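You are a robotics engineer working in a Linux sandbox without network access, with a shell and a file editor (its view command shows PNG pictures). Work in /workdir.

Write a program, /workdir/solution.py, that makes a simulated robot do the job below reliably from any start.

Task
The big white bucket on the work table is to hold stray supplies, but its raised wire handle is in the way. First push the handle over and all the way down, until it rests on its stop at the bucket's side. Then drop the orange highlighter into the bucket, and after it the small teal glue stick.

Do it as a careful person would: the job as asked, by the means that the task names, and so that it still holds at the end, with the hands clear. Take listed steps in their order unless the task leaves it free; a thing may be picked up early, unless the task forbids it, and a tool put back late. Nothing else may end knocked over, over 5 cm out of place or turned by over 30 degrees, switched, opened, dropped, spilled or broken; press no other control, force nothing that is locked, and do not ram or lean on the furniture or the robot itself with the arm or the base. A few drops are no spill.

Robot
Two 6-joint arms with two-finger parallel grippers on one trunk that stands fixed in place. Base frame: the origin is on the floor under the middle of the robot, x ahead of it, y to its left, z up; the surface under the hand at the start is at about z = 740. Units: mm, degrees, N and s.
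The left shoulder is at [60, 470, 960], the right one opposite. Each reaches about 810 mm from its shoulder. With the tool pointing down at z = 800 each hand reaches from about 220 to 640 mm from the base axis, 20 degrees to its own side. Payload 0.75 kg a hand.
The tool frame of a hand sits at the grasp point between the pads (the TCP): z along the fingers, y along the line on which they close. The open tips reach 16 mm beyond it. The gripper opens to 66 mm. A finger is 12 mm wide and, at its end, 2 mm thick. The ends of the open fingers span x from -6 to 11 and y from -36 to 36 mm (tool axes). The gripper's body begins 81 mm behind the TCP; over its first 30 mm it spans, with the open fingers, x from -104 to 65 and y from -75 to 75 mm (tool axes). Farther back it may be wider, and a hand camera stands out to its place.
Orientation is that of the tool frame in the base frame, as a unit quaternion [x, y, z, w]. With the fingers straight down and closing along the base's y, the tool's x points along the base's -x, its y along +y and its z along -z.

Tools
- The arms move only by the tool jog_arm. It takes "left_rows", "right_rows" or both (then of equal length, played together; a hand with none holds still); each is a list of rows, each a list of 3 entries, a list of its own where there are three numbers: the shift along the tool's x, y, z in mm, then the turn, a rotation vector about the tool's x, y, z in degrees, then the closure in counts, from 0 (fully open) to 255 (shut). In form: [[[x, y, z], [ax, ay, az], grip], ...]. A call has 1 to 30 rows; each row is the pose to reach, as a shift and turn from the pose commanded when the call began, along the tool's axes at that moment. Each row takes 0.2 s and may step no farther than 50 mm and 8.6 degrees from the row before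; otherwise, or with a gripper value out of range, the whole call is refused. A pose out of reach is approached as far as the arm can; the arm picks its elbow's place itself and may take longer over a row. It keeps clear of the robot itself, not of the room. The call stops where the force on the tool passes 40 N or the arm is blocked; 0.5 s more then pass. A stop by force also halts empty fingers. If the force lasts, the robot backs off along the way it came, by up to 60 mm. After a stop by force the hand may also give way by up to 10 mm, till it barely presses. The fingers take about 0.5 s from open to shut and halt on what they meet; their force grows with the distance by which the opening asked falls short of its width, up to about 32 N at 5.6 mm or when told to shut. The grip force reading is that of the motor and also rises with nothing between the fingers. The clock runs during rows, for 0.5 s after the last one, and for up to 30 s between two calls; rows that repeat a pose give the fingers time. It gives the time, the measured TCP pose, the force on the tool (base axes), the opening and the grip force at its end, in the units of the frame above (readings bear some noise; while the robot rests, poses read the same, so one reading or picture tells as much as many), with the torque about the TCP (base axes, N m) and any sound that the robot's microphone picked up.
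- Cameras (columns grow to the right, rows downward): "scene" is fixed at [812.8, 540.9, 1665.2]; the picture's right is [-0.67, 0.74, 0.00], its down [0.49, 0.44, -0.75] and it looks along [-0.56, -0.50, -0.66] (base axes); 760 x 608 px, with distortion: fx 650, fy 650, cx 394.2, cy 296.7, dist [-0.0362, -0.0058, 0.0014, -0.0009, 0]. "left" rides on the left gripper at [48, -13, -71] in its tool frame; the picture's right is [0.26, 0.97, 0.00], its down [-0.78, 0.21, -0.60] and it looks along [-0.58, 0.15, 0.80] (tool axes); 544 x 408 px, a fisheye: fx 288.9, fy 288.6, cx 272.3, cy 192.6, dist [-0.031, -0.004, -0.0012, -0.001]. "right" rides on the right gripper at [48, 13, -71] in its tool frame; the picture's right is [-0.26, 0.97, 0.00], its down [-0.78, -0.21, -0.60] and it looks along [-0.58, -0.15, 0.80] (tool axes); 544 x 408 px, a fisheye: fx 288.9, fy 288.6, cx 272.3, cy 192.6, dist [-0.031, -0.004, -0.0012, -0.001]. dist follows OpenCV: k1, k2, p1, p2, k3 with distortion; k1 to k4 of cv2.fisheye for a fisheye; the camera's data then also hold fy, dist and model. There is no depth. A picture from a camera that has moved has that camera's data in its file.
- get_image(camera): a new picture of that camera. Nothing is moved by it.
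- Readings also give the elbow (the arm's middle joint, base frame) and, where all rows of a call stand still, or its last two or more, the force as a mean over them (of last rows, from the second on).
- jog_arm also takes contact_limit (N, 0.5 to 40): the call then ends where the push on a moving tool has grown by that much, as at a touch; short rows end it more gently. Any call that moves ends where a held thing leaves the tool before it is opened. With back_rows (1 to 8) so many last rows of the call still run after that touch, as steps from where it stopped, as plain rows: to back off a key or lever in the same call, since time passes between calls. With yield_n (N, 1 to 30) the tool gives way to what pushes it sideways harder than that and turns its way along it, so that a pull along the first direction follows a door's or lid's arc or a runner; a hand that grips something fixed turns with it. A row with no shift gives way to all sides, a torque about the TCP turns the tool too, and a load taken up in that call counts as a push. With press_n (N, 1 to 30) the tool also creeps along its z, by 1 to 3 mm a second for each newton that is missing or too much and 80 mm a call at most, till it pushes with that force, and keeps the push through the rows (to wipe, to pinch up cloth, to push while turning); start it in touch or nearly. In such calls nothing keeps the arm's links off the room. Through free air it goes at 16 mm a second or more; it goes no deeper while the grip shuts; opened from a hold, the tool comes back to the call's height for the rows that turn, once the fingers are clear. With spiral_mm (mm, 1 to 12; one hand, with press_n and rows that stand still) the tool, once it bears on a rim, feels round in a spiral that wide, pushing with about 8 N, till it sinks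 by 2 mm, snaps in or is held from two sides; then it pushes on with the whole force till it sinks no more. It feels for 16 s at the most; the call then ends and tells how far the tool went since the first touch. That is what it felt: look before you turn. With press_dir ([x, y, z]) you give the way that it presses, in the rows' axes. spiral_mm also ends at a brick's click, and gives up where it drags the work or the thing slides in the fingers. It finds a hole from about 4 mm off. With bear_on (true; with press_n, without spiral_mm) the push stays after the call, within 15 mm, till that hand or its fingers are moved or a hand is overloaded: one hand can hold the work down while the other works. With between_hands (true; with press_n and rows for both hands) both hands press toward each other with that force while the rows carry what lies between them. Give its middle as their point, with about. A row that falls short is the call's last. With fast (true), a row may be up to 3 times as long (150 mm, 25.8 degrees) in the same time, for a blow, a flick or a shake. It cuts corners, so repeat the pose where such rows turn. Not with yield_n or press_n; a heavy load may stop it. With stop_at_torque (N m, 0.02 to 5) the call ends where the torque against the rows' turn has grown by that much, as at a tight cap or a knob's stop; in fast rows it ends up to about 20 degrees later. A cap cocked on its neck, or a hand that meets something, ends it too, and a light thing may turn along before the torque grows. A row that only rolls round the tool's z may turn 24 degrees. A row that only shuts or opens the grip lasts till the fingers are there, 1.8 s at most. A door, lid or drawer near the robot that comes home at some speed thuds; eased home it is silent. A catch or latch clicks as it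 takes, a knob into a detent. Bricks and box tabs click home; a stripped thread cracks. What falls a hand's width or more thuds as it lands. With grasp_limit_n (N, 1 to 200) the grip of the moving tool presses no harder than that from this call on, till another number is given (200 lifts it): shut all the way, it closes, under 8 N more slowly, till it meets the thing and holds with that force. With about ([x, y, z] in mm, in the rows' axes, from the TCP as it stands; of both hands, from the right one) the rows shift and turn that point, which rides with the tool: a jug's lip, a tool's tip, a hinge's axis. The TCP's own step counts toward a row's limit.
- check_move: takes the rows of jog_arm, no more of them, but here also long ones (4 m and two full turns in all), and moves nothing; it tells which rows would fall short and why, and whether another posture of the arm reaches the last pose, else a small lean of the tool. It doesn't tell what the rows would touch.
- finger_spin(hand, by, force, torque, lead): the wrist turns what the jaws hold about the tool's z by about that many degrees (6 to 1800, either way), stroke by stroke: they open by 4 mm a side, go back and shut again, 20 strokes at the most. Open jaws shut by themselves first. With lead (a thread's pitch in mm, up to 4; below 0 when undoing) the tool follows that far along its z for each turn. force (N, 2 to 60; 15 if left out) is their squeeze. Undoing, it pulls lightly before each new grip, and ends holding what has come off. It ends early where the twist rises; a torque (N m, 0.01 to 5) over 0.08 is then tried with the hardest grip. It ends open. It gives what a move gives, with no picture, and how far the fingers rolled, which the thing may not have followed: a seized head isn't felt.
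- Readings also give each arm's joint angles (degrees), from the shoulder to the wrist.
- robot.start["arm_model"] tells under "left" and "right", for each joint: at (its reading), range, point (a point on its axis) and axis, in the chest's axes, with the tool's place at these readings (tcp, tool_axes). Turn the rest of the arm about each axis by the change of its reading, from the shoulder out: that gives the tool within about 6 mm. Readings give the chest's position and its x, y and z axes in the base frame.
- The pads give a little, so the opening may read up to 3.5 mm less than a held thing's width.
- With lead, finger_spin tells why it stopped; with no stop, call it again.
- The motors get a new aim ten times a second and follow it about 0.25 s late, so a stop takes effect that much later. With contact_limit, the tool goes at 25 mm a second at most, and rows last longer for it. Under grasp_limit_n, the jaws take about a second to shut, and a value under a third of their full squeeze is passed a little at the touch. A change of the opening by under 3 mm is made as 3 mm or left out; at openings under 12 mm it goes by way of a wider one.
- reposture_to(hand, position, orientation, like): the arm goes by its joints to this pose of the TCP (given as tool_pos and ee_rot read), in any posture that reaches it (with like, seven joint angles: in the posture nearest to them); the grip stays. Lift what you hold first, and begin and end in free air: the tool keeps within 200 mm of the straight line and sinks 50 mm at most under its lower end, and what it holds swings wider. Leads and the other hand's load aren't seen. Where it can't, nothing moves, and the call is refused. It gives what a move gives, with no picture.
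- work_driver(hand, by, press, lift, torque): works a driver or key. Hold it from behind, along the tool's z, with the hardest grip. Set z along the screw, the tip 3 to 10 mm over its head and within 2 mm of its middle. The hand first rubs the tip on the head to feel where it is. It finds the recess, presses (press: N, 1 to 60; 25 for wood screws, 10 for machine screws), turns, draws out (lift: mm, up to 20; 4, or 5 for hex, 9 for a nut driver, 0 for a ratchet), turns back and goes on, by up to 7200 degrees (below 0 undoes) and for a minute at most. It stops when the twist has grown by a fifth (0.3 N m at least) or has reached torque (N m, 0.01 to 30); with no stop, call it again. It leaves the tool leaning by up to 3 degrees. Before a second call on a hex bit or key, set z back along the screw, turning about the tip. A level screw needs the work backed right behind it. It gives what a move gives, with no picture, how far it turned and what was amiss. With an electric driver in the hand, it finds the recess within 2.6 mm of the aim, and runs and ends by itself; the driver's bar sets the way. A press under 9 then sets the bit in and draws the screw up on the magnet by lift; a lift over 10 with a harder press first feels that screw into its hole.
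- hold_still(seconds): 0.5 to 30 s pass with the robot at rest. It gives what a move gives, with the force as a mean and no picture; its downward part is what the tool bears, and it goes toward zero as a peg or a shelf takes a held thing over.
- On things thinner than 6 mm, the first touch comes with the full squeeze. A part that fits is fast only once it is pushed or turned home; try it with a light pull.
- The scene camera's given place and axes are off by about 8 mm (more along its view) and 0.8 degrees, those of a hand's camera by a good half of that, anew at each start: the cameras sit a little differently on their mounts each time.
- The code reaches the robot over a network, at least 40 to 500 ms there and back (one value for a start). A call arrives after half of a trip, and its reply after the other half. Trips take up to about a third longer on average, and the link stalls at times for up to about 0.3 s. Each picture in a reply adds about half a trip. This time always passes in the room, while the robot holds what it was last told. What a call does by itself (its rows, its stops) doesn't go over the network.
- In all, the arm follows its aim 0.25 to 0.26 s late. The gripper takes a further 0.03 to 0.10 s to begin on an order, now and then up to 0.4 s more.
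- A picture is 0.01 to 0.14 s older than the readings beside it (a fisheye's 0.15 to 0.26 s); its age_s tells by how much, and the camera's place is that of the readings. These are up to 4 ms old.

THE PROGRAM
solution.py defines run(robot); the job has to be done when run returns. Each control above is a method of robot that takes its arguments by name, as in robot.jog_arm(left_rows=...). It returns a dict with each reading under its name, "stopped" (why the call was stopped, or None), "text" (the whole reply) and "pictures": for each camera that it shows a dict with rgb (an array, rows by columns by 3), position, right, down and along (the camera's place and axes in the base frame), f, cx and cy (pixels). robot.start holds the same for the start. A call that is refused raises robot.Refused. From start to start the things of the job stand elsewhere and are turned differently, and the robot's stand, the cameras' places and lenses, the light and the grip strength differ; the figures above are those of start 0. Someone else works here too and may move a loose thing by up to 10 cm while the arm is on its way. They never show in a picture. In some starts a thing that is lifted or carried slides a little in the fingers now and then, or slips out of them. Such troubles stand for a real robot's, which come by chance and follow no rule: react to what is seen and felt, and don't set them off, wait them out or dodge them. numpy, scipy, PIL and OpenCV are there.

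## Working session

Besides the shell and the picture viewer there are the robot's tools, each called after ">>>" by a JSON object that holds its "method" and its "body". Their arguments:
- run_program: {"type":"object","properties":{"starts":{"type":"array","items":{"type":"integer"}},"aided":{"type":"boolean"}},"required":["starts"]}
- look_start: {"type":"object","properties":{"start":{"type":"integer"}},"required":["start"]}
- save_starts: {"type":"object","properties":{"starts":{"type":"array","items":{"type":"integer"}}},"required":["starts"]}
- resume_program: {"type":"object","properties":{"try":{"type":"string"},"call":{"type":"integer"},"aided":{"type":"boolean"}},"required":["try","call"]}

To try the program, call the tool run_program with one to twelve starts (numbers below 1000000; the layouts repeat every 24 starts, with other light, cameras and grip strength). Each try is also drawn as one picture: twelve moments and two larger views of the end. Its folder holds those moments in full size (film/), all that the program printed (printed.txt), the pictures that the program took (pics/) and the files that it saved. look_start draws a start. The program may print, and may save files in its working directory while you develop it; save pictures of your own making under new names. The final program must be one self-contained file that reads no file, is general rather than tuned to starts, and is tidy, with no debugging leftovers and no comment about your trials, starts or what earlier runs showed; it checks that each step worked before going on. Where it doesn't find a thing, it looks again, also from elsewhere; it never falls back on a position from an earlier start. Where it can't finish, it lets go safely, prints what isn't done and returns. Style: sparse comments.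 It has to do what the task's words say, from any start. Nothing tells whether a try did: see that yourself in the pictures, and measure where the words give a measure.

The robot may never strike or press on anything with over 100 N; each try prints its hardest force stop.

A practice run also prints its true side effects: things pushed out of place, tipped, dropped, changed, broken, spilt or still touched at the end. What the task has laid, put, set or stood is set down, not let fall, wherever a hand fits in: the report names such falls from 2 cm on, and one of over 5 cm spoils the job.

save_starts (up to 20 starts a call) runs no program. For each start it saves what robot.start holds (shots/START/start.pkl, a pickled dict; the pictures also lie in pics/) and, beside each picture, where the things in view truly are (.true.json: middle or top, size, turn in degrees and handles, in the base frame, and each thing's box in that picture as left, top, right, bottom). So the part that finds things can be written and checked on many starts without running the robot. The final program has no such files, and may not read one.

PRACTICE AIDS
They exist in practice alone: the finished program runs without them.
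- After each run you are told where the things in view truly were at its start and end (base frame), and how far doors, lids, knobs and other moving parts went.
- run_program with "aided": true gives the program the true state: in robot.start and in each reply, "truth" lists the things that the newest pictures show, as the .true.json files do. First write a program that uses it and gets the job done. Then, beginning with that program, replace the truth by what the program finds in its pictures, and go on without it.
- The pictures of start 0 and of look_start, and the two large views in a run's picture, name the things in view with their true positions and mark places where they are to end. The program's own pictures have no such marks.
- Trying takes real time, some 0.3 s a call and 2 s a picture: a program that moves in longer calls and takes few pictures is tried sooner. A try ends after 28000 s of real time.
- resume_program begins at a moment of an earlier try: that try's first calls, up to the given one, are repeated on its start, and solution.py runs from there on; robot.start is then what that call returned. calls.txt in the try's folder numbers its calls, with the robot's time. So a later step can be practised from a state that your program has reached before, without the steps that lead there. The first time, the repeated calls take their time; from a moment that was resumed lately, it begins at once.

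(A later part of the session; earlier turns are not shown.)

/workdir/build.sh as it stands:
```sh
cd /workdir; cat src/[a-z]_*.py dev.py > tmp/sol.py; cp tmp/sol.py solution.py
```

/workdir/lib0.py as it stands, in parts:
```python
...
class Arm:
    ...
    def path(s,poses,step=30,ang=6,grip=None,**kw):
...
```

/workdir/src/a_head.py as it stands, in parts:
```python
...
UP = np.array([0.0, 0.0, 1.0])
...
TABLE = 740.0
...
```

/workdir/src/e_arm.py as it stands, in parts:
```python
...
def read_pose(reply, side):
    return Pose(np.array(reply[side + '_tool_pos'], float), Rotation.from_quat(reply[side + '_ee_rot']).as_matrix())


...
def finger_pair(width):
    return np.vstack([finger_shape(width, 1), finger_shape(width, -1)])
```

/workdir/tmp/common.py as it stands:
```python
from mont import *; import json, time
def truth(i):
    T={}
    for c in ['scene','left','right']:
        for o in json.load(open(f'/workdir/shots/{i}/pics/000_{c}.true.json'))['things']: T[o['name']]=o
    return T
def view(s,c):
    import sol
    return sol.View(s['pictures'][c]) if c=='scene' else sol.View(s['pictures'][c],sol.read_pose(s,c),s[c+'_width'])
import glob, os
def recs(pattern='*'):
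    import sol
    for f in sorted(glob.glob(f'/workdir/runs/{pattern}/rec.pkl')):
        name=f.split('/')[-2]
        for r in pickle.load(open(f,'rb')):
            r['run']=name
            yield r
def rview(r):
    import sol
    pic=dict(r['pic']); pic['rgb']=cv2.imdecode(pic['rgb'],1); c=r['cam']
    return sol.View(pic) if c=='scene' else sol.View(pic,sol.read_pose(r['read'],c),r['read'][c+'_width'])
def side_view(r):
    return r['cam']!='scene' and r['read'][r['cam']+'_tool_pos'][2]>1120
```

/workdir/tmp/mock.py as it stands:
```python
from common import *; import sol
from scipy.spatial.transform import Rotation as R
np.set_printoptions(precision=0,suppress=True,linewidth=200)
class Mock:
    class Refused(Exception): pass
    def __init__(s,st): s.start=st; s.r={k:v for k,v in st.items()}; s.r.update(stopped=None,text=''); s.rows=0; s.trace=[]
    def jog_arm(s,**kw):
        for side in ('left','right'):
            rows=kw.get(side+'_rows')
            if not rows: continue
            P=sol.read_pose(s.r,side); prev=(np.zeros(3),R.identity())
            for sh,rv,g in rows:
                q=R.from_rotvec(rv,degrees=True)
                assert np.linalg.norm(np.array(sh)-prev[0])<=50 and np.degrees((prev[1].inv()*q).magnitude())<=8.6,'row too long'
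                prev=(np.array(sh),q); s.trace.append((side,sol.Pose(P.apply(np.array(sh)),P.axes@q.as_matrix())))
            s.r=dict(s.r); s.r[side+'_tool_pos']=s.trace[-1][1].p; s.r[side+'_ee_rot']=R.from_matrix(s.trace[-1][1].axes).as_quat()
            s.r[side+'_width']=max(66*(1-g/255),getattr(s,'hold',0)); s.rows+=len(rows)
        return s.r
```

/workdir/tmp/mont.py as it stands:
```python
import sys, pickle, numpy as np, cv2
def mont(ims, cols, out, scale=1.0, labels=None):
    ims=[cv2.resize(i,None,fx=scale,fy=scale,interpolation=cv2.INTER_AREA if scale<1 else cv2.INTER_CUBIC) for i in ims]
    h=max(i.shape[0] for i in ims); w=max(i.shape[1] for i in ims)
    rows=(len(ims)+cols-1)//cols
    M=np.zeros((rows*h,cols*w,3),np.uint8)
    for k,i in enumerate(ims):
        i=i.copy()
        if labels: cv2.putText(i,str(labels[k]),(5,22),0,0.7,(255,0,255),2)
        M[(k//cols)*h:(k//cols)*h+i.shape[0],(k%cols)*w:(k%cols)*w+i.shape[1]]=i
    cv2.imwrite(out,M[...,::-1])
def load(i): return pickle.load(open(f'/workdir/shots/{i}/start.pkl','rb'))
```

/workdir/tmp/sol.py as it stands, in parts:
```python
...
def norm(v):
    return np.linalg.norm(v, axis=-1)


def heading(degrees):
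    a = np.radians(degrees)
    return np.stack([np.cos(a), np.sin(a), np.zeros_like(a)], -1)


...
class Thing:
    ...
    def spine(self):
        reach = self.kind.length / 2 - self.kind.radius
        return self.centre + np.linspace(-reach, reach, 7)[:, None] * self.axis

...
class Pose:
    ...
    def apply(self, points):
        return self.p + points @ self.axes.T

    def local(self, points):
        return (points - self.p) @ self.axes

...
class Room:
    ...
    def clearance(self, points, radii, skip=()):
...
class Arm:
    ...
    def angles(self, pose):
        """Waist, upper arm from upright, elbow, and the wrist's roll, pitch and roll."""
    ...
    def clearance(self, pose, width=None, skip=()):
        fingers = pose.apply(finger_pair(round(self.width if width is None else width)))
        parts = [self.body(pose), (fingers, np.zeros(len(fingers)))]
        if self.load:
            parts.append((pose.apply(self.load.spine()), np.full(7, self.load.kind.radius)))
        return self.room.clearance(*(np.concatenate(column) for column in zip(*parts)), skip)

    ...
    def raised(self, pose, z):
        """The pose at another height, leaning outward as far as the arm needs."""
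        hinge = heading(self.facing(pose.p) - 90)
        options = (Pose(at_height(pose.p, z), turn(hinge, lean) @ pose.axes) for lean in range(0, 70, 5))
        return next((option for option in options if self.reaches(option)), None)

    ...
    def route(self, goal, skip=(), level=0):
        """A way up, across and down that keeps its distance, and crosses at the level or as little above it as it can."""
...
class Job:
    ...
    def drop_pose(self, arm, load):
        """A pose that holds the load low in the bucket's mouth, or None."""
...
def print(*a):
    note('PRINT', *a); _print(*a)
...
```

>>> {"method": "resume_program", "body": {"try": "008_start7", "call": 12, "aided": true}}

```text
start 7: the program ran to its end; ended at 34 s after 1 calls; force stops 0; side effects: none; picture: runs/012_start7/film.png
truly, at the start (base frame, mm): lower bucket bail middle [462.0, -109.0, 1086.0], turned to 120.0 degrees (shut 0.0, open 120.0); highlighter middle [289.0, 159.0, 748.0], turned 14.0 degrees; gesso bucket middle [462.0, -109.0, 869.0], turned 130.0 degrees; glue stick middle [220.0, 245.0, 788.0], turned -80.0 degrees
truly, at the end (base frame, mm): lower bucket bail middle [483.0, -168.0, 1086.0], turned to 116.7 degrees (shut 0.0, open 120.0); highlighter middle [289.0, 159.0, 748.0], turned 14.0 degrees; gesso bucket middle [477.0, -172.0, 869.0], turned 129.0 degrees; glue stick middle [220.0, 245.0, 788.0], turned -80.0 degrees; yellow paint pot lid middle [465.0, 170.0, 789.0], turned -90.0 degrees; small spray bottle trigger middle [630.0, 524.0, 920.0], turned to -0.0 degrees (shut 0.0, open 20.0); gesso pot lid middle [460.0, 358.0, 789.0], turned -90.0 degrees; varnish pot lid middle [495.0, 460.0, 789.0], turned -90.0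 degrees; yellow paint pot middle [465.0, 170.0, 766.0], turned -90.0 degrees; gesso pot middle [460.0, 358.0, 766.0], turned -90.0 degrees; wide brush middle [574.0, 328.0, 855.0], turned -130.0 degrees; varnish pot middle [495.0, 460.0, 766.0], turned -90.0 degrees
truly, parts that move: lower bucket bail turns from 0 (shut) to 120 (open) degrees: 120 at the start, 116.7 to 120 on the way, 116.7 at the end; small spray bottle trigger turns from 0 (shut) to 20 (open) degrees: -0 at the start, -0 to -0 on the way, -0 at the end
{'left_tool_pos': [291.4, 472.6, 1157.4], 'left_contact_force': [4.8, -0.1, 1.2], 'right_tool_pos': [418.4, -145.8, 1061.4], 'right_contact_force': [12.4, 12.6, 3.7]}
```

View /workdir/runs/010_start7/film.png

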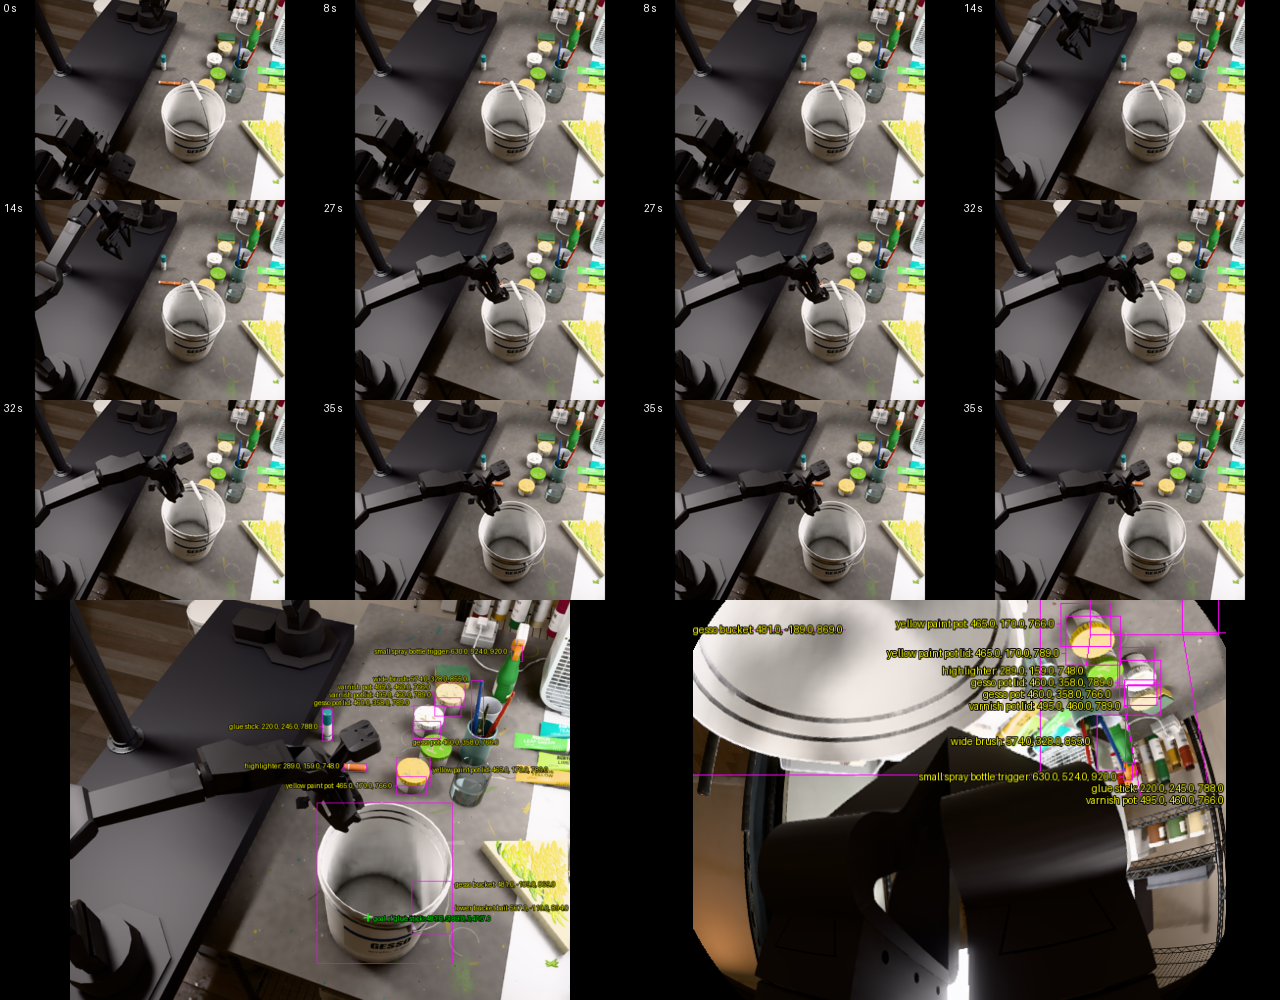

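```bash
cd /workdir && sed -n 30,42p runs/008_start12/calls.txt && cat src/a_head.py src/b_view.py src/c_bucket.py src/d_things.py src/e_arm.py > solution.py && cat >> solution.py <<'E'
def run(robot):
    np.set_printoptions(precision=1, suppress=True)
    side = 'left' if robot.start['left_tool_pos'][2] < 900 else 'right'
    P = read_pose(robot.start, side)
    print(P.p, P.axes[:, 2])
    def go(shifts, g, **kw):
        r = robot.jog_arm(**{side + '_rows': [[(np.array(s, float) @ P.axes).tolist(), [0, 0, 0], g] for s in shifts]}, **kw)
        print(r['clock'], r[side + '_tool_pos'], r[side + '_contact_force'], r[side + '_width'], r['stopped'],
              [l for l in r['text'].splitlines() if not l.startswith(('clock', 'left_', 'right_', 'chest'))])
        return r
    g = int(round(255 * (1 - 45 / 66)))
    low = (finger_pair(45) @ P.axes[2]).min() + P.p[2] - TABLE
    go([(0, 0, -z) for z in np.linspace(0, low - 10, 8)[1:]], g)
    down = (-UP @ P.axes).tolist()
    for _ in range(3):
        go([(0, 0, 0)] * 5, g, press_n=2, press_dir=down)
    go([(0, 0, 0)] * 4, 255)
    go([(0, 0, z) for z in (15, 30, 45, 60)], 255)
E
```

```text
30 66.5 s jog_arm
31 68.9 s jog_arm
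32 69.7 s jog_arm
33 70.9 s hold_still
34 71.0 s get_image
35 73.0 s jog_arm
36 73.8 s jog_arm
37 74.9 s jog_arm
38 76.1 s hold_still
39 76.2 s get_image
40 77.3 s jog_arm
41 78.9 s jog_arm
42 81.0 s jog_arm
```

>>> {"method": "resume_program", "body": {"try": "008_start12", "call": 34}}

```text
start 12: the program ran to its end; ended at 82 s after 6 calls; force stops 0; side effects: highlighter is still touched; picture: runs/013_start12/film.png
truly, at the start (base frame, mm): lower bucket bail middle [449.0, -88.0, 1086.0], turned to 120.0 degrees (shut 0.0, open 120.0); highlighter middle [372.0, 160.0, 748.0], turned -59.0 degrees; gesso bucket middle [449.0, -88.0, 869.0], turned -23.0 degrees; glue stick middle [209.0, 269.0, 788.0], turned -16.0 degrees; small spray bottle trigger middle [630.0, 524.0, 920.0], turned to -0.0 degrees (shut 0.0, open 20.0); varnish pot lid middle [495.0, 460.0, 789.0], turned -90.0 degrees; gesso pot lid middle [460.0, 358.0, 789.0], turned -90.0 degrees
truly, at the end (base frame, mm): lower bucket bail middle [406.0, -190.0, 894.0], turned to -0.0 degrees (shut 0.0, open 120.0); highlighter middle [363.0, 164.0, 791.0], turned -58.0 degrees; gesso bucket middle [449.0, -88.0, 869.0], turned -23.0 degrees; glue stick middle [209.0, 269.0, 788.0], turned -16.0 degrees; yellow paint pot lid middle [465.0, 170.0, 789.0], turned -90.0 degrees; yellow paint pot middle [465.0, 170.0, 766.0], turned -90.0 degrees; green paint pot lid middle [500.0, 262.0, 789.0], turned -90.0 degrees; green paint pot middle [500.0, 262.0, 766.0], turned -90.0 degrees; gesso pot lid middle [460.0, 358.0, 789.0], turned -90.0 degrees; gesso pot middle [460.0, 358.0, 766.0], turned -90.0 degrees; rinsing jar middle [600.0, 180.0, 790.0], turned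 0.0 degrees; small brush middle [590.0, 283.0, 855.0], turned -10.0 degrees; wide brush middle [574.0, 328.0, 855.0], turned -130.0 degrees; brush pot middle [595.0, 310.0, 792.0], turned 0.0 degrees; flat brush middle [621.0, 320.0, 855.0], turned 110.0 degrees; varnish pot lid middle [495.0, 460.0, 789.0], turned -90.0 degrees
truly, parts that move: lower bucket bail turns from 0 (shut) to 120 (open) degrees: 120 at the start, -0 to 120 on the way, -0 at the end; small spray bottle trigger turns from 0 (shut) to 20 (open) degrees: -0 at the start, -0 to -0 on the way, -0 at the end
[368.2 171.3 802.3] [ 0. -0. -1.]
73.2 [366.7, 170.7, 765.7] [-1.3, 0.8, 5.1] 44.8 None ["left joints allow a turn about the tool's z of: [160.0, -180.0]"]
74.8 [366.6, 170.7, 760.7] [1.3, 1.1, 5.3] 44.8 None ["left joints allow a turn about the tool's z of: [160.0, -180.0]"]
76.4 [366.5, 170.7, 757.2] [-0.7, 0.2, 10.6] 44.8 None ["left joints allow a turn about the tool's z of: [160.0, -180.0]"]
78.1 [366.5, 170.7, 757.2] [0.0, 2.7, 8.8] 44.8 None ["left joints allow a turn about the tool's z of: [160.0, -180.0]"]
79.9 [365.6, 169.9, 756.9] [0.7, -1.2, 6.9] 14.6 None ["left joints allow a turn about the tool's z of: [160.0, -180.0]"]
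81.5 [360.1, 175.7, 799.3] [-0.4, 1.9, -9.5] 14.6 None ["left joints allow a turn about the tool's z of: [160.0, -180.0]"]
```

>>> {"method": "resume_program", "body": {"try": "008_start7", "call": 62}}

```text
start 7: the program ran to its end; ended at 150 s after 6 calls; force stops 0; side effects: bucket was pushed out of place; highlighter is still touched; picture: runs/014_start7/film.png
truly, at the start (base frame, mm): lower bucket bail middle [462.0, -109.0, 1086.0], turned to 120.0 degrees (shut 0.0, open 120.0); highlighter middle [289.0, 159.0, 748.0], turned 14.0 degrees; gesso bucket middle [462.0, -109.0, 869.0], turned 130.0 degrees; glue stick middle [220.0, 245.0, 788.0], turned -80.0 degrees
truly, at the end (base frame, mm): lower bucket bail middle [558.0, -75.0, 894.0], turned to -0.0 degrees (shut 0.0, open 120.0); highlighter middle [278.0, 105.0, 778.0], turned 63.0 degrees; gesso bucket middle [495.0, -167.0, 869.0], turned 145.0 degrees; glue stick middle [220.0, 245.0, 788.0], turned -80.0 degrees; yellow paint pot lid middle [465.0, 170.0, 789.0], turned -90.0 degrees; yellow paint pot middle [465.0, 170.0, 766.0], turned -90.0 degrees; green paint pot lid middle [500.0, 262.0, 789.0], turned -90.0 degrees; green paint pot middle [500.0, 262.0, 766.0], turned -90.0 degrees; gesso pot lid middle [460.0, 358.0, 789.0], turned -90.0 degrees; gesso pot middle [460.0, 358.0, 766.0], turned -90.0 degrees; rinsing jar middle [600.0, 180.0, 790.0], turned 0.0 degrees; small brush middle [590.0, 283.0, 855.0], turned -10.0 degrees; wide brush middle [574.0, 328.0, 855.0], turned -130.0 degrees; brush pot middle [595.0, 310.0, 792.0], turned 0.0 degrees; flat brush middle [621.0, 320.0, 855.0], turned 110.0 degrees; varnish pot lid middle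 [495.0, 460.0, 789.0], turned -90.0 degrees
truly, parts that move: lower bucket bail turns from 0 (shut) to 120 (open) degrees: 120 at the start, -0 to 120 on the way, -0 at the end; small spray bottle trigger turns from 0 (shut) to 20 (open) degrees: -0 at the start, -0 to -0 on the way, -0 at the end
[291.6 135.4 800. ] [ 0.1  0.4 -0.9]
140.9 [291.0, 133.4, 769.2] [-5.9, -12.6, 6.3] 44.8 None ["right joints allow a turn about the tool's z of: [170.0, -180.0]"]
142.6 [291.3, 134.1, 765.8] [-5.5, -13.9, 9.4] 44.8 None ["right joints allow a turn about the tool's z of: [170.0, -180.0]"]
144.4 [291.5, 134.3, 765.8] [-6.3, -12.3, 8.2] 44.8 None ["right joints allow a turn about the tool's z of: [170.0, -180.0]"]
146.2 [291.6, 134.4, 765.9] [-6.9, -15.2, 8.6] 44.8 None ["right joints allow a turn about the tool's z of: [170.0, -180.0]"]
147.9 [292.7, 135.4, 764.6] [-1.1, 1.5, 6.8] 15.7 None ["right joints allow a turn about the tool's z of: [170.0, -180.0]"]
149.5 [289.8, 126.8, 792.7] [6.4, 15.9, -8.2] 15.7 None ["right joints allow a turn about the tool's z of: [170.0, -180.0]"]
```

View /workdir/runs/014_start7/film.png

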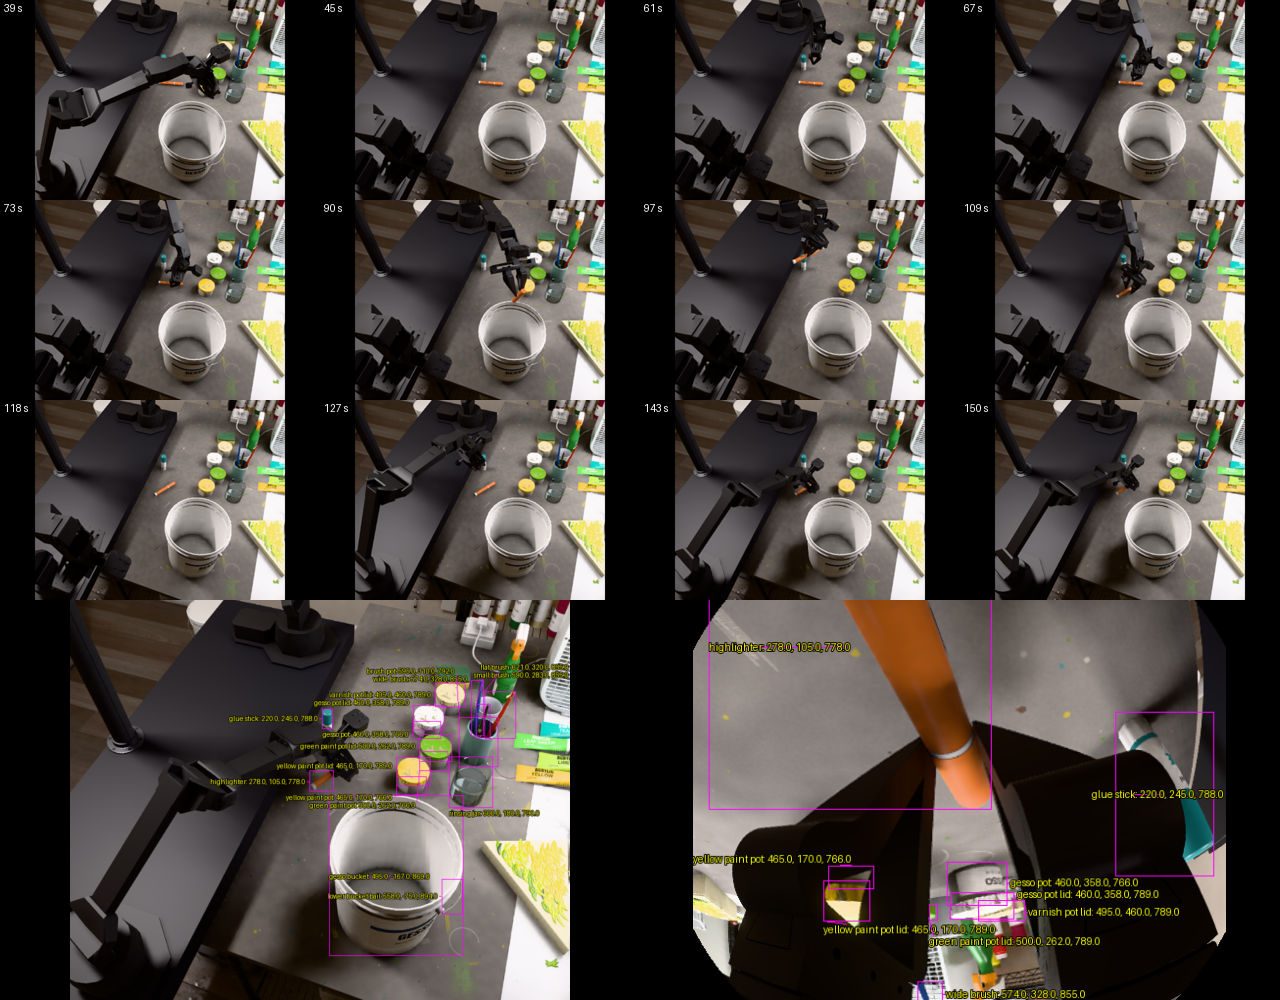

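```bash
cd /workdir && sed -n 30,64p runs/008_start7/calls.txt | tr '\n' ';'; echo; cat runs/014_start7/calls.txt | tr '\n' ';'
```

```text
30 72.0 s jog_arm;31 73.2 s hold_still;32 73.5 s get_image;33 75.5 s jog_arm;34 77.6 s jog_arm;35 84.5 s jog_arm;36 86.2 s jog_arm;37 86.5 s get_image;38 88.3 s hold_still;39 88.6 s get_image;40 89.6 s get_image;41 96.8 s jog_arm;42 99.3 s jog_arm;43 101.7 s jog_arm;44 103.3 s jog_arm;45 104.2 s jog_arm;46 105.2 s jog_arm;47 106.3 s jog_arm;48 107.3 s jog_arm;49 109.0 s jog_arm;50 111.2 s jog_arm;51 118.0 s jog_arm;52 119.4 s jog_arm;53 119.6 s get_image;54 127.2 s jog_arm;55 128.4 s jog_arm;56 130.3 s jog_arm;57 131.6 s hold_still;58 131.9 s get_image;59 133.9 s jog_arm;60 136.9 s jog_arm;61 138.2 s hold_still;62 138.4 s get_image;63 140.4 s jog_arm;64 141.3 s jog_arm;
1 0.2 s get_image;2 0.8 s get_image;3 7.9 s jog_arm;4 14.3 s jog_arm;5 15.5 s hold_still;6 15.8 s get_image;7 26.7 s jog_arm;8 27.1 s get_image;9 28.9 s hold_still;10 29.1 s get_image;11 31.8 s jog_arm;12 33.3 s jog_arm;13 34.5 s jog_arm;14 38.7 s jog_arm;15 40.2 s jog_arm;16 45.4 s jog_arm;17 50.4 s jog_arm;18 51.6 s hold_still;19 51.9 s get_image;20 52.3 s get_image;21 53.7 s get_image;22 60.9 s jog_arm;23 62.1 s hold_still;24 62.4 s get_image;25 64.8 s jog_arm;26 67.4 s jog_arm;27 68.4 s jog_arm;28 69.7 s hold_still;29 69.9 s get_image;30 72.0 s jog_arm;31 73.2 s hold_still;32 73.5 s get_image;33 75.5 s jog_arm;34 77.6 s jog_arm;35 84.5 s jog_arm;36 86.2 s jog_arm;37 86.5 s get_image;38 88.3 s hold_still;39 88.6 s get_image;40 89.6 s get_image;41 96.8 s jog_arm;42 99.3 s jog_arm;43 101.7 s jog_arm;44 103.3 s jog_arm;45 104.2 s jog_arm;46 105.2 s jog_arm;47 106.3 s jog_arm;48 107.3 s jog_arm;49 109.0 s jog_arm;50 111.2 s jog_arm;51 118.1 s jog_arm;52 119.5 s jog_arm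;53 119.7 s get_image;54 127.3 s jog_arm;55 128.5 s jog_arm;56 130.4 s jog_arm;57 131.7 s hold_still;58 132.0 s get_image;59 134.0 s jog_arm;60 137.0 s jog_arm;61 138.3 s hold_still;62 138.5 s get_image;63 140.9 s jog_arm;64 142.6 s jog_arm;65 144.4 s jog_arm;66 146.2 s jog_arm;67 147.9 s jog_arm;68 149.5 s jog_arm;
```

```bash
cd /workdir && cat > solution.py <<'E'
def run(robot):
    print({k: v for k, v in robot.start.items() if k.startswith('left')})
    robot.get_image(camera='scene')
E
python - <<'E'
import sys; sys.path.insert(0,'/workdir/tmp')
from mont import mont
import cv2,glob
fs=[glob.glob('/workdir/runs/014_start7/film/*_90s.png')[0],glob.glob('/workdir/runs/014_start7/film/*_97s.png')[0],'/workdir/runs/008_start7/film/05_90s.png','/workdir/runs/008_start7/film/06_118s.png']
mont([cv2.imread(f)[...,::-1] for f in fs],2,'/workdir/tmp/m.png',1,[f[14:] for f in fs])
E
```

```text
(no output)
```

>>> {"method": "resume_program", "body": {"try": "008_start7", "call": 41}}

```text
start 7: the program ran to its end; ended at 97 s after 1 calls; force stops 0; side effects: highlighter is still touched; picture: runs/015_start7/film.png
truly, at the start (base frame, mm): lower bucket bail middle [462.0, -109.0, 1086.0], turned to 120.0 degrees (shut 0.0, open 120.0); highlighter middle [289.0, 159.0, 748.0], turned 14.0 degrees; gesso bucket middle [462.0, -109.0, 869.0], turned 130.0 degrees; glue stick middle [220.0, 245.0, 788.0], turned -80.0 degrees
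truly, at the end (base frame, mm): lower bucket bail middle [567.0, -119.0, 894.0], turned to -0.0 degrees (shut 0.0, open 120.0); highlighter middle [281.0, 112.0, 985.0], turned 53.0 degrees; gesso bucket middle [481.0, -189.0, 869.0], turned 129.0 degrees; glue stick middle [220.0, 245.0, 788.0], turned -80.0 degrees; yellow paint pot lid middle [465.0, 170.0, 789.0], turned -90.0 degrees; yellow paint pot middle [465.0, 170.0, 766.0], turned -90.0 degrees; green paint pot lid middle [500.0, 262.0, 789.0], turned -90.0 degrees; green paint pot middle [500.0, 262.0, 766.0], turned -90.0 degrees; gesso pot lid middle [460.0, 358.0, 789.0], turned -90.0 degrees; small brush middle [590.0, 283.0, 855.0], turned -10.0 degrees; gesso pot middle [460.0, 358.0, 766.0], turned -90.0 degrees; rinsing jar middle [600.0, 180.0, 790.0], turned 0.0 degrees; wide brush middle [574.0, 328.0, 855.0], turned -130.0 degrees; flat brush middle [621.0, 320.0, 855.0], turned 110.0 degrees; brush pot middle [595.0, 310.0, 792.0], turned 0.0 degrees; varnish pot lid middle [495.0, 460.0, 789.0], turned -90.0 degrees
truly, parts that move: lower bucket bail turns from 0 (shut) to 120 (open) degrees: 120 at the start, -0 to 120 on the way, -0 at the end; small spray bottle trigger turns from 0 (shut) to 20 (open) degrees: -0 at the start, -0 to -0 on the way, -0 at the end
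{'left_tool_pos': [288.8, 121.2, 994.8], 'left_ee_rot': [-0.417, 0.903, -0.048, -0.092], 'left_contact_force': [5.4, -6.2, 3.5], 'left_ft_torque': [0.4, 0.15, -0.08], 'left_width': 14.7, 'left_gripper_force': 33.1, 'left_joint angles': [51.2, 10.0, 0.0, 90.5, 11.9, 76.9, 98.3], 'left_elbow': [129.1, 383.8, 1245.0], "left joints allow a turn about the tool's z of": [270.0, -70.0]}
```

View /workdir/tmp/m.png

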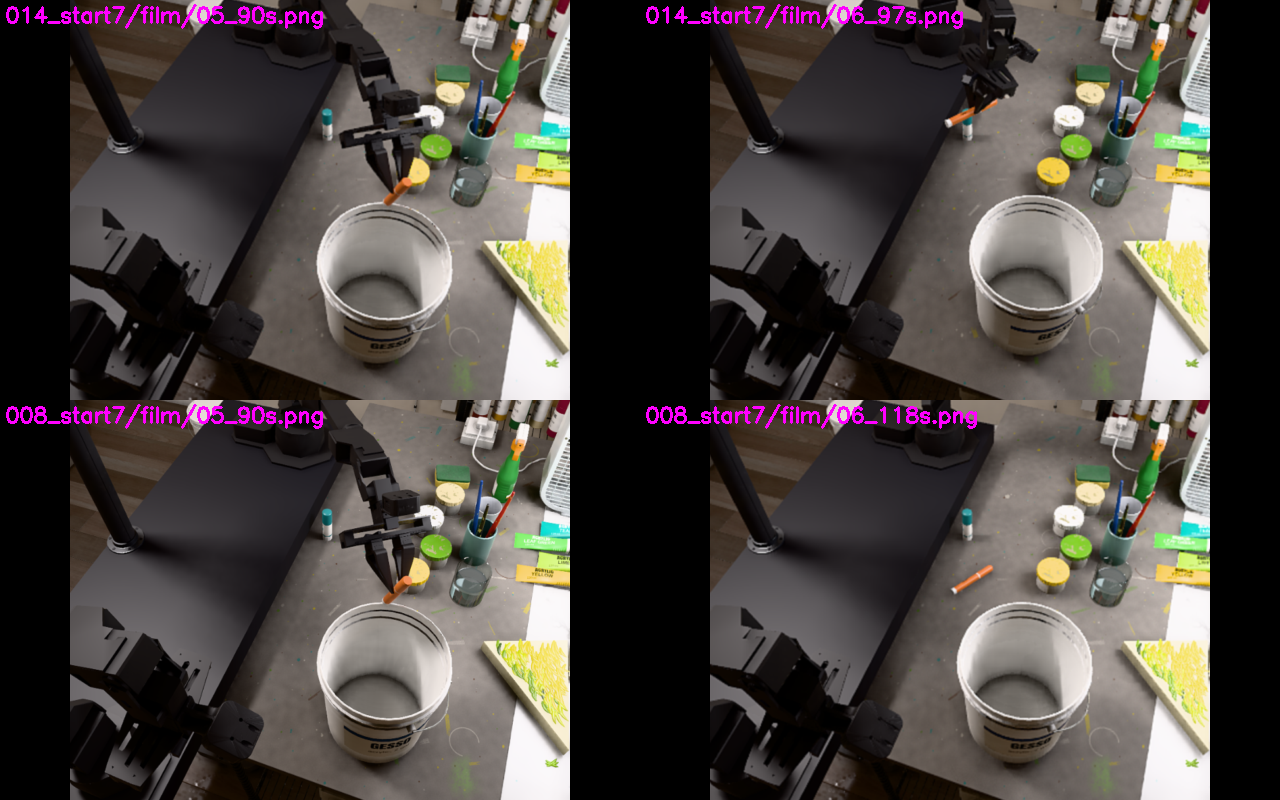

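```bash
cd /workdir && sh build.sh && cd tmp && cat > t20.py <<'E'
from mock import *
H,G=sol.HIGHLIGHTER,sol.GLUE_STICK
R_=[r for r in recs('008_start7')]
r=[x for x in R_ if x['n']==39][0]; g=[x for x in R_ if x['n']==32][0]
print({k:v for k,v in r['read'].items() if 'left' in k}); print(r['truth']['highlighter'])
st=load(7); m=Mock(st); j=sol.Job(m); a=j.left
P=sol.read_pose(g['read'],'left'); t=sol.Thing(H,np.array([298,161.5,748.5]),sol.heading(9))
a.load=sol.Thing(H,P.local(t.centre),t.axis@P.axes); print(a.load)
j.room.bucket=np.array([464.8,-108.2,0]); d=j.drop_pose(a,a.load); hang=sol.norm(a.load.spine()).max()+8.5
hover=a.raised(d,998+25+hang); print(d.p,hover.p,a.angles(hover),hover.apply(a.load.spine())[[0,-1]])
Q=sol.read_pose(r['read'],'left'); print('read',Q.p,Q.apply(a.load.spine())[[0,-1]])
j.room.bucket=np.array([483,-189,0.]); j.room.things={G:sol.Thing(G,np.array([235,264,788.]),sol.UP)}
a.aim=hover; m.r['left_width']=14.7; a.reply=m.r
goal=sol.Pose(np.array([288.7,121.1,846]),R.from_quat([-0.417,0.903,-0.048,-0.092]).as_matrix())
print(a.clearance(hover))
for p in a.route(goal)[:14]: print(p.p,round(a.clearance(p)),p.apply(a.load.spine())[[0,-1]].ravel(), sol.norm((p.apply(a.load.spine())[[0,-1]]-j.room.bucket)*sol.FLAT))
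E
python t20.py
```

```text
{'left_tool_pos': [464.0, -100.9, 1081.0], 'left_ee_rot': [0.409, 0.79, -0.211, 0.406], 'left_contact_force': [6.7, -8.3, 6.3], 'left_mean force': [5.95, -8.41, 5.91], 'left_ft_torque': [0.35, 0.17, 0.01], 'left_width': 14.7, 'left_gripper_force': 32.8, 'left_joint angles': [54.7, 40.8, 0.0, 39.8, 0.2, 45.1, -0.2], 'left_elbow': [198.9, 273.3, 1147.8]}
{'name': 'highlighter', 'centre': [469.0, -103.0, 1069.0], 'size': [122.0, 17.0, 17.0], 'yaw': -42.0, 'tilt': 68, 'foot_top_z': [1008.0, 1129.0]}
Thing(kind=Kind(name='orange highlighter', length=122.0, radius=8.5, coloured=(-57.0, 57.0), seam=2.5, hue=(12, 35), saturation=0.4, brightness=0.8, can_stand=False), centre=array([-1., -1.,  8.]), axis=array([-1., -0., -0.]), match=0.0)
[ 462. -102. 1043.] [ 462. -102. 1085.] [-55.  52.  29.  -0.  44.   0.] [[ 453.  -91. 1033.]
 [ 477. -126. 1130.]]
read [ 464. -101. 1081.] [[ 455.  -90. 1029.]
 [ 479. -125. 1125.]]
26.77616962813397
[ 458.  -95. 1083.] 26 [ 445.  -85. 1032.  477. -118. 1127.] [110.  72.]
[ 454.  -88. 1081.] 26 [ 437.  -79. 1031.  476. -110. 1124.] [119.  80.]
[ 449.  -81. 1080.] 28 [ 428.  -73. 1031.  475. -101. 1120.] [128.  88.]
[ 444.  -73. 1078.] 33 [ 420.  -67. 1030.  474.  -92. 1117.] [137.  97.]
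[ 439.  -66. 1076.] 40 [ 411.  -61. 1031.  473.  -83. 1113.] [147. 106.]
[ 434.  -58. 1075.] 47 [ 403.  -55. 1031.  470.  -74. 1109.] [156. 116.]
[ 428.  -50. 1073.] 56 [ 394.  -49. 1032.  468.  -64. 1105.] [166. 126.]
[ 422.  -42. 1072.] 64 [ 386.  -42. 1033.  464.  -54. 1101.] [176. 137.]
[ 416.  -34. 1071.] 72 [ 377.  -36. 1034.  461.  -43. 1097.] [186. 147.]
[ 410.  -26. 1070.] 80 [ 369.  -30. 1035.  456.  -33. 1093.] [196. 159.]
[ 403.  -17. 1069.] 87 [ 361.  -23. 1037.  452.  -22. 1090.] [206. 170.]
[ 397.   -9. 1068.] 94 [ 353.  -17. 1038.  446.  -10. 1086.] [216. 182.]
[ 390.   -0. 1067.] 101 [ 345.  -11. 1040.  440.    1. 1082.] [225. 195.]
[ 383.    9. 1066.] 110 [ 337.   -4. 1042.  434.   13. 1079.] [235. 207.]
```

```bash
cd /workdir/tmp && cat > recpic.py <<'E'
from common import *; import sys
out=[];lab=[]
for spec in sys.argv[1:]:
    run,ns=spec.split(':'); ns=[int(n) for n in ns.split(',')]
    for r in recs(run):
        if r['n'] in ns: out.append(cv2.resize(cv2.imdecode(r['pic']['rgb'],1),(544,408))); lab.append(f"{r['run']} {r['n']}")
n=len(out); cols=2 if n<=4 else 3 if n<=9 else 4
mont(out,cols,'/workdir/tmp/m.png',min(1,1600/(544*cols)),lab)
E
python recpic.py 008_start7:93,98,106 008_start12:59,64,72,39,46,81; for s in 17 3; do echo == $s; grep -v angles ../runs/008_start$s/log.txt | cut -c1-200; done
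```

```text
== 17
[2 0s] study [563.82, -53.78, 0.0] 96.0 18 0.77 [0.62]
[6 12s] study [573.52, -54.45, 0.0] 96.0 40 0.73 [0.62, 0.63]
[6 12s] push right [573.52, -54.45, 0.0] 96.0 [658.32, -128.6, 1035.66] 17.27 [20.23, 54.44, 36.04, 48.92, 48.81, -60.49]
[10 20s] check [(0.61, [1.0, 1.0, 0.0]), None]
[29 60s] found [477.  172.9 748.5] ax 132 L m0.74 err [9.  6.9 0.5]
[32 68s] resight orange highlighter [470.2 154.  748.5] ax 133 L m0.91 err [  2.2 -12.    0.5]
[32 68s] grasp left [313.0, 25.0, 0.0, 0.0] 0
[37 76s] resight orange highlighter [478.5 156.7 748.5] ax 134 L m0.91 err [10.5 -9.3  0.5]
[41 79s] resight orange highlighter [479.6 156.4 748.5] ax 134 L m0.90 err [11.6 -9.6  0.5]
[42 81s] first [0.24, 0.34, 3.02] [0.54, 1.23, -5.32]
[43 82s] down [0.54, 0.04, 2.92] [0.0, 1.19, -8.24]
[45 83s] resight orange highlighter [478.1 159.6 748.5] ax 134 L m0.85 err [10.1 -6.4  0.5]
[45 83s] offset [4.77, 0.73, 0.97]
[50 89s] width 16.0
[55 99s] check [(0.45, [1.0, 1.0, 0.0]), (0.37, [-7.0, -8.0, 0.0])]
[58 104s] TEXT heard: thud
[65 123s] found [365.3 353.6 788.5] ax 0 S m0.80 err [ 5.3 12.6  0.5]
[71 139s] resight teal glue stick [360.7 337.5 788.5] ax 0 S m0.66 err [ 0.7 -3.5  0.5]
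[71 139s] grasp left [-23.79, 0.0, 0.0, 0.0] 20
[75 144s] resight teal glue stick [360.6 337.1 788.5] ax 0 S m0.62 err [ 0.6 -3.9  0.5]
[76 147s] first [4.77, -2.75, 4.7] [-2.78, 1.37, -5.0]
[77 148s] down [-0.53, -1.15, -0.5] [-2.24, 2.52, -4.5]
[79 149s] resight teal glue stick [356.5 340.8 788.5] ax 0 S m0.61 err [-3.5 -0.2  0.5]
[79 149s] offset [4.96, 3.0, -0.89]
[80 151s] width 23.4
[85 162s] check [(0.53, [1.0, 1.0, 0.0]), (0.43, [-3.0, 3.0, 0.0])]
[87 165s] TEXT heard: thud, thud
[94 191s] PRINT Done
[94 191s] cpu 11.85
== 3
[2 0s] study [426.84, -146.75, 0.0] 8.0 14 0.99 [0.79]
[5 7s] study [422.66, -133.41, 0.0] 12.0 38 0.75 [0.79, 0.77]
[5 7s] push right [422.66, -133.41, 0.0] 12.0 [444.35, -206.96, 1079.04] 52.72 [32.94, 18.87, 67.79, 3.52, 73.64, -70.33]
[9 20s] check [(0.51, [-1.0, -0.0, 0.0]), (0.34, [-10.0, -13.0, 0.0])]
[21 41s] found [278.5 174.  748.5] ax -133 L m0.77 err [13.5  1.   0.5]
[26 57s] resight orange highlighter [264.3 142.1 748.5] ax 53 L m0.91 err [ -0.7 -30.9   0.5]
[26 57s] grasp left [232.99, 12.0, 0.0, 0.0] 0
[32 70s] resight orange highlighter [258.6 158.1 748.5] ax 54 L m0.91 err [ -6.4 -14.9   0.5]
[32 70s] grasp left [53.64, 0.0, -10.0, 0.0] 0
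[37 82s] resight orange highlighter [252.4 151.7 748.5] ax 52 L m0.93 err [-12.6 -21.3   0.5]
[41 85s] resight orange highlighter [251.3 152.5 748.5] ax 53 L m0.94 err [-13.7 -20.5   0.5]
[42 87s] first [-0.33, -0.36, 3.12] [-1.64, -5.01, -0.02]
[43 88s] down [0.17, -0.76, 0.12] [-1.81, -4.25, -0.13]
[45 89s] resight orange highlighter [250.8 153.6 748.5] ax 53 L m0.86 err [-14.2 -19.4   0.5]
[45 89s] offset [-1.09, 1.8, 0.35]
[47 92s] width 16.0
[53 105s] check [(0.52, [1.0, 1.0, 0.0]), None]
[56 109s] TEXT heard: thud
[62 120s] found [350.4 310.9 788.5] ax 0 S m0.80 err [12.4  1.9  0.5]
[66 132s] resight teal glue stick [344.1 296.3 788.5] ax 0 S m0.85 err [  6.1 -12.7   0.5]
[66 132s] grasp left [-31.41, 0.0, 0.0, 0.0] 5
[71 137s] resight teal glue stick [332.5 298.5 788.5] ax 0 S m0.63 err [ -5.5 -10.5   0.5]
[75 140s] resight teal glue stick [331.6 299.4 788.5] ax 0 S m0.69 err [-6.4 -9.6  0.5]
[76 143s] first [0.59, -2.22, 10.0] [-2.52, 1.3, -3.8]
[77 144s] down [0.39, -0.32, 0.5] [-2.91, 1.61, -4.3]
[79 145s] resight teal glue stick [327.7 305.9 788.5] ax 0 S m0.75 err [-10.3  -3.1   0.5]
[79 145s] offset [6.89, 3.46, 0.04]
[81 147s] width 23.5
[86 157s] check [(0.67, [1.0, 1.0, 0.0]), (0.47, [-8.0, -37.0, 0.0])]
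[89 162s] TEXT heard: thud
[96 183s] PRINT Done
[96 183s] cpu 14.18
```

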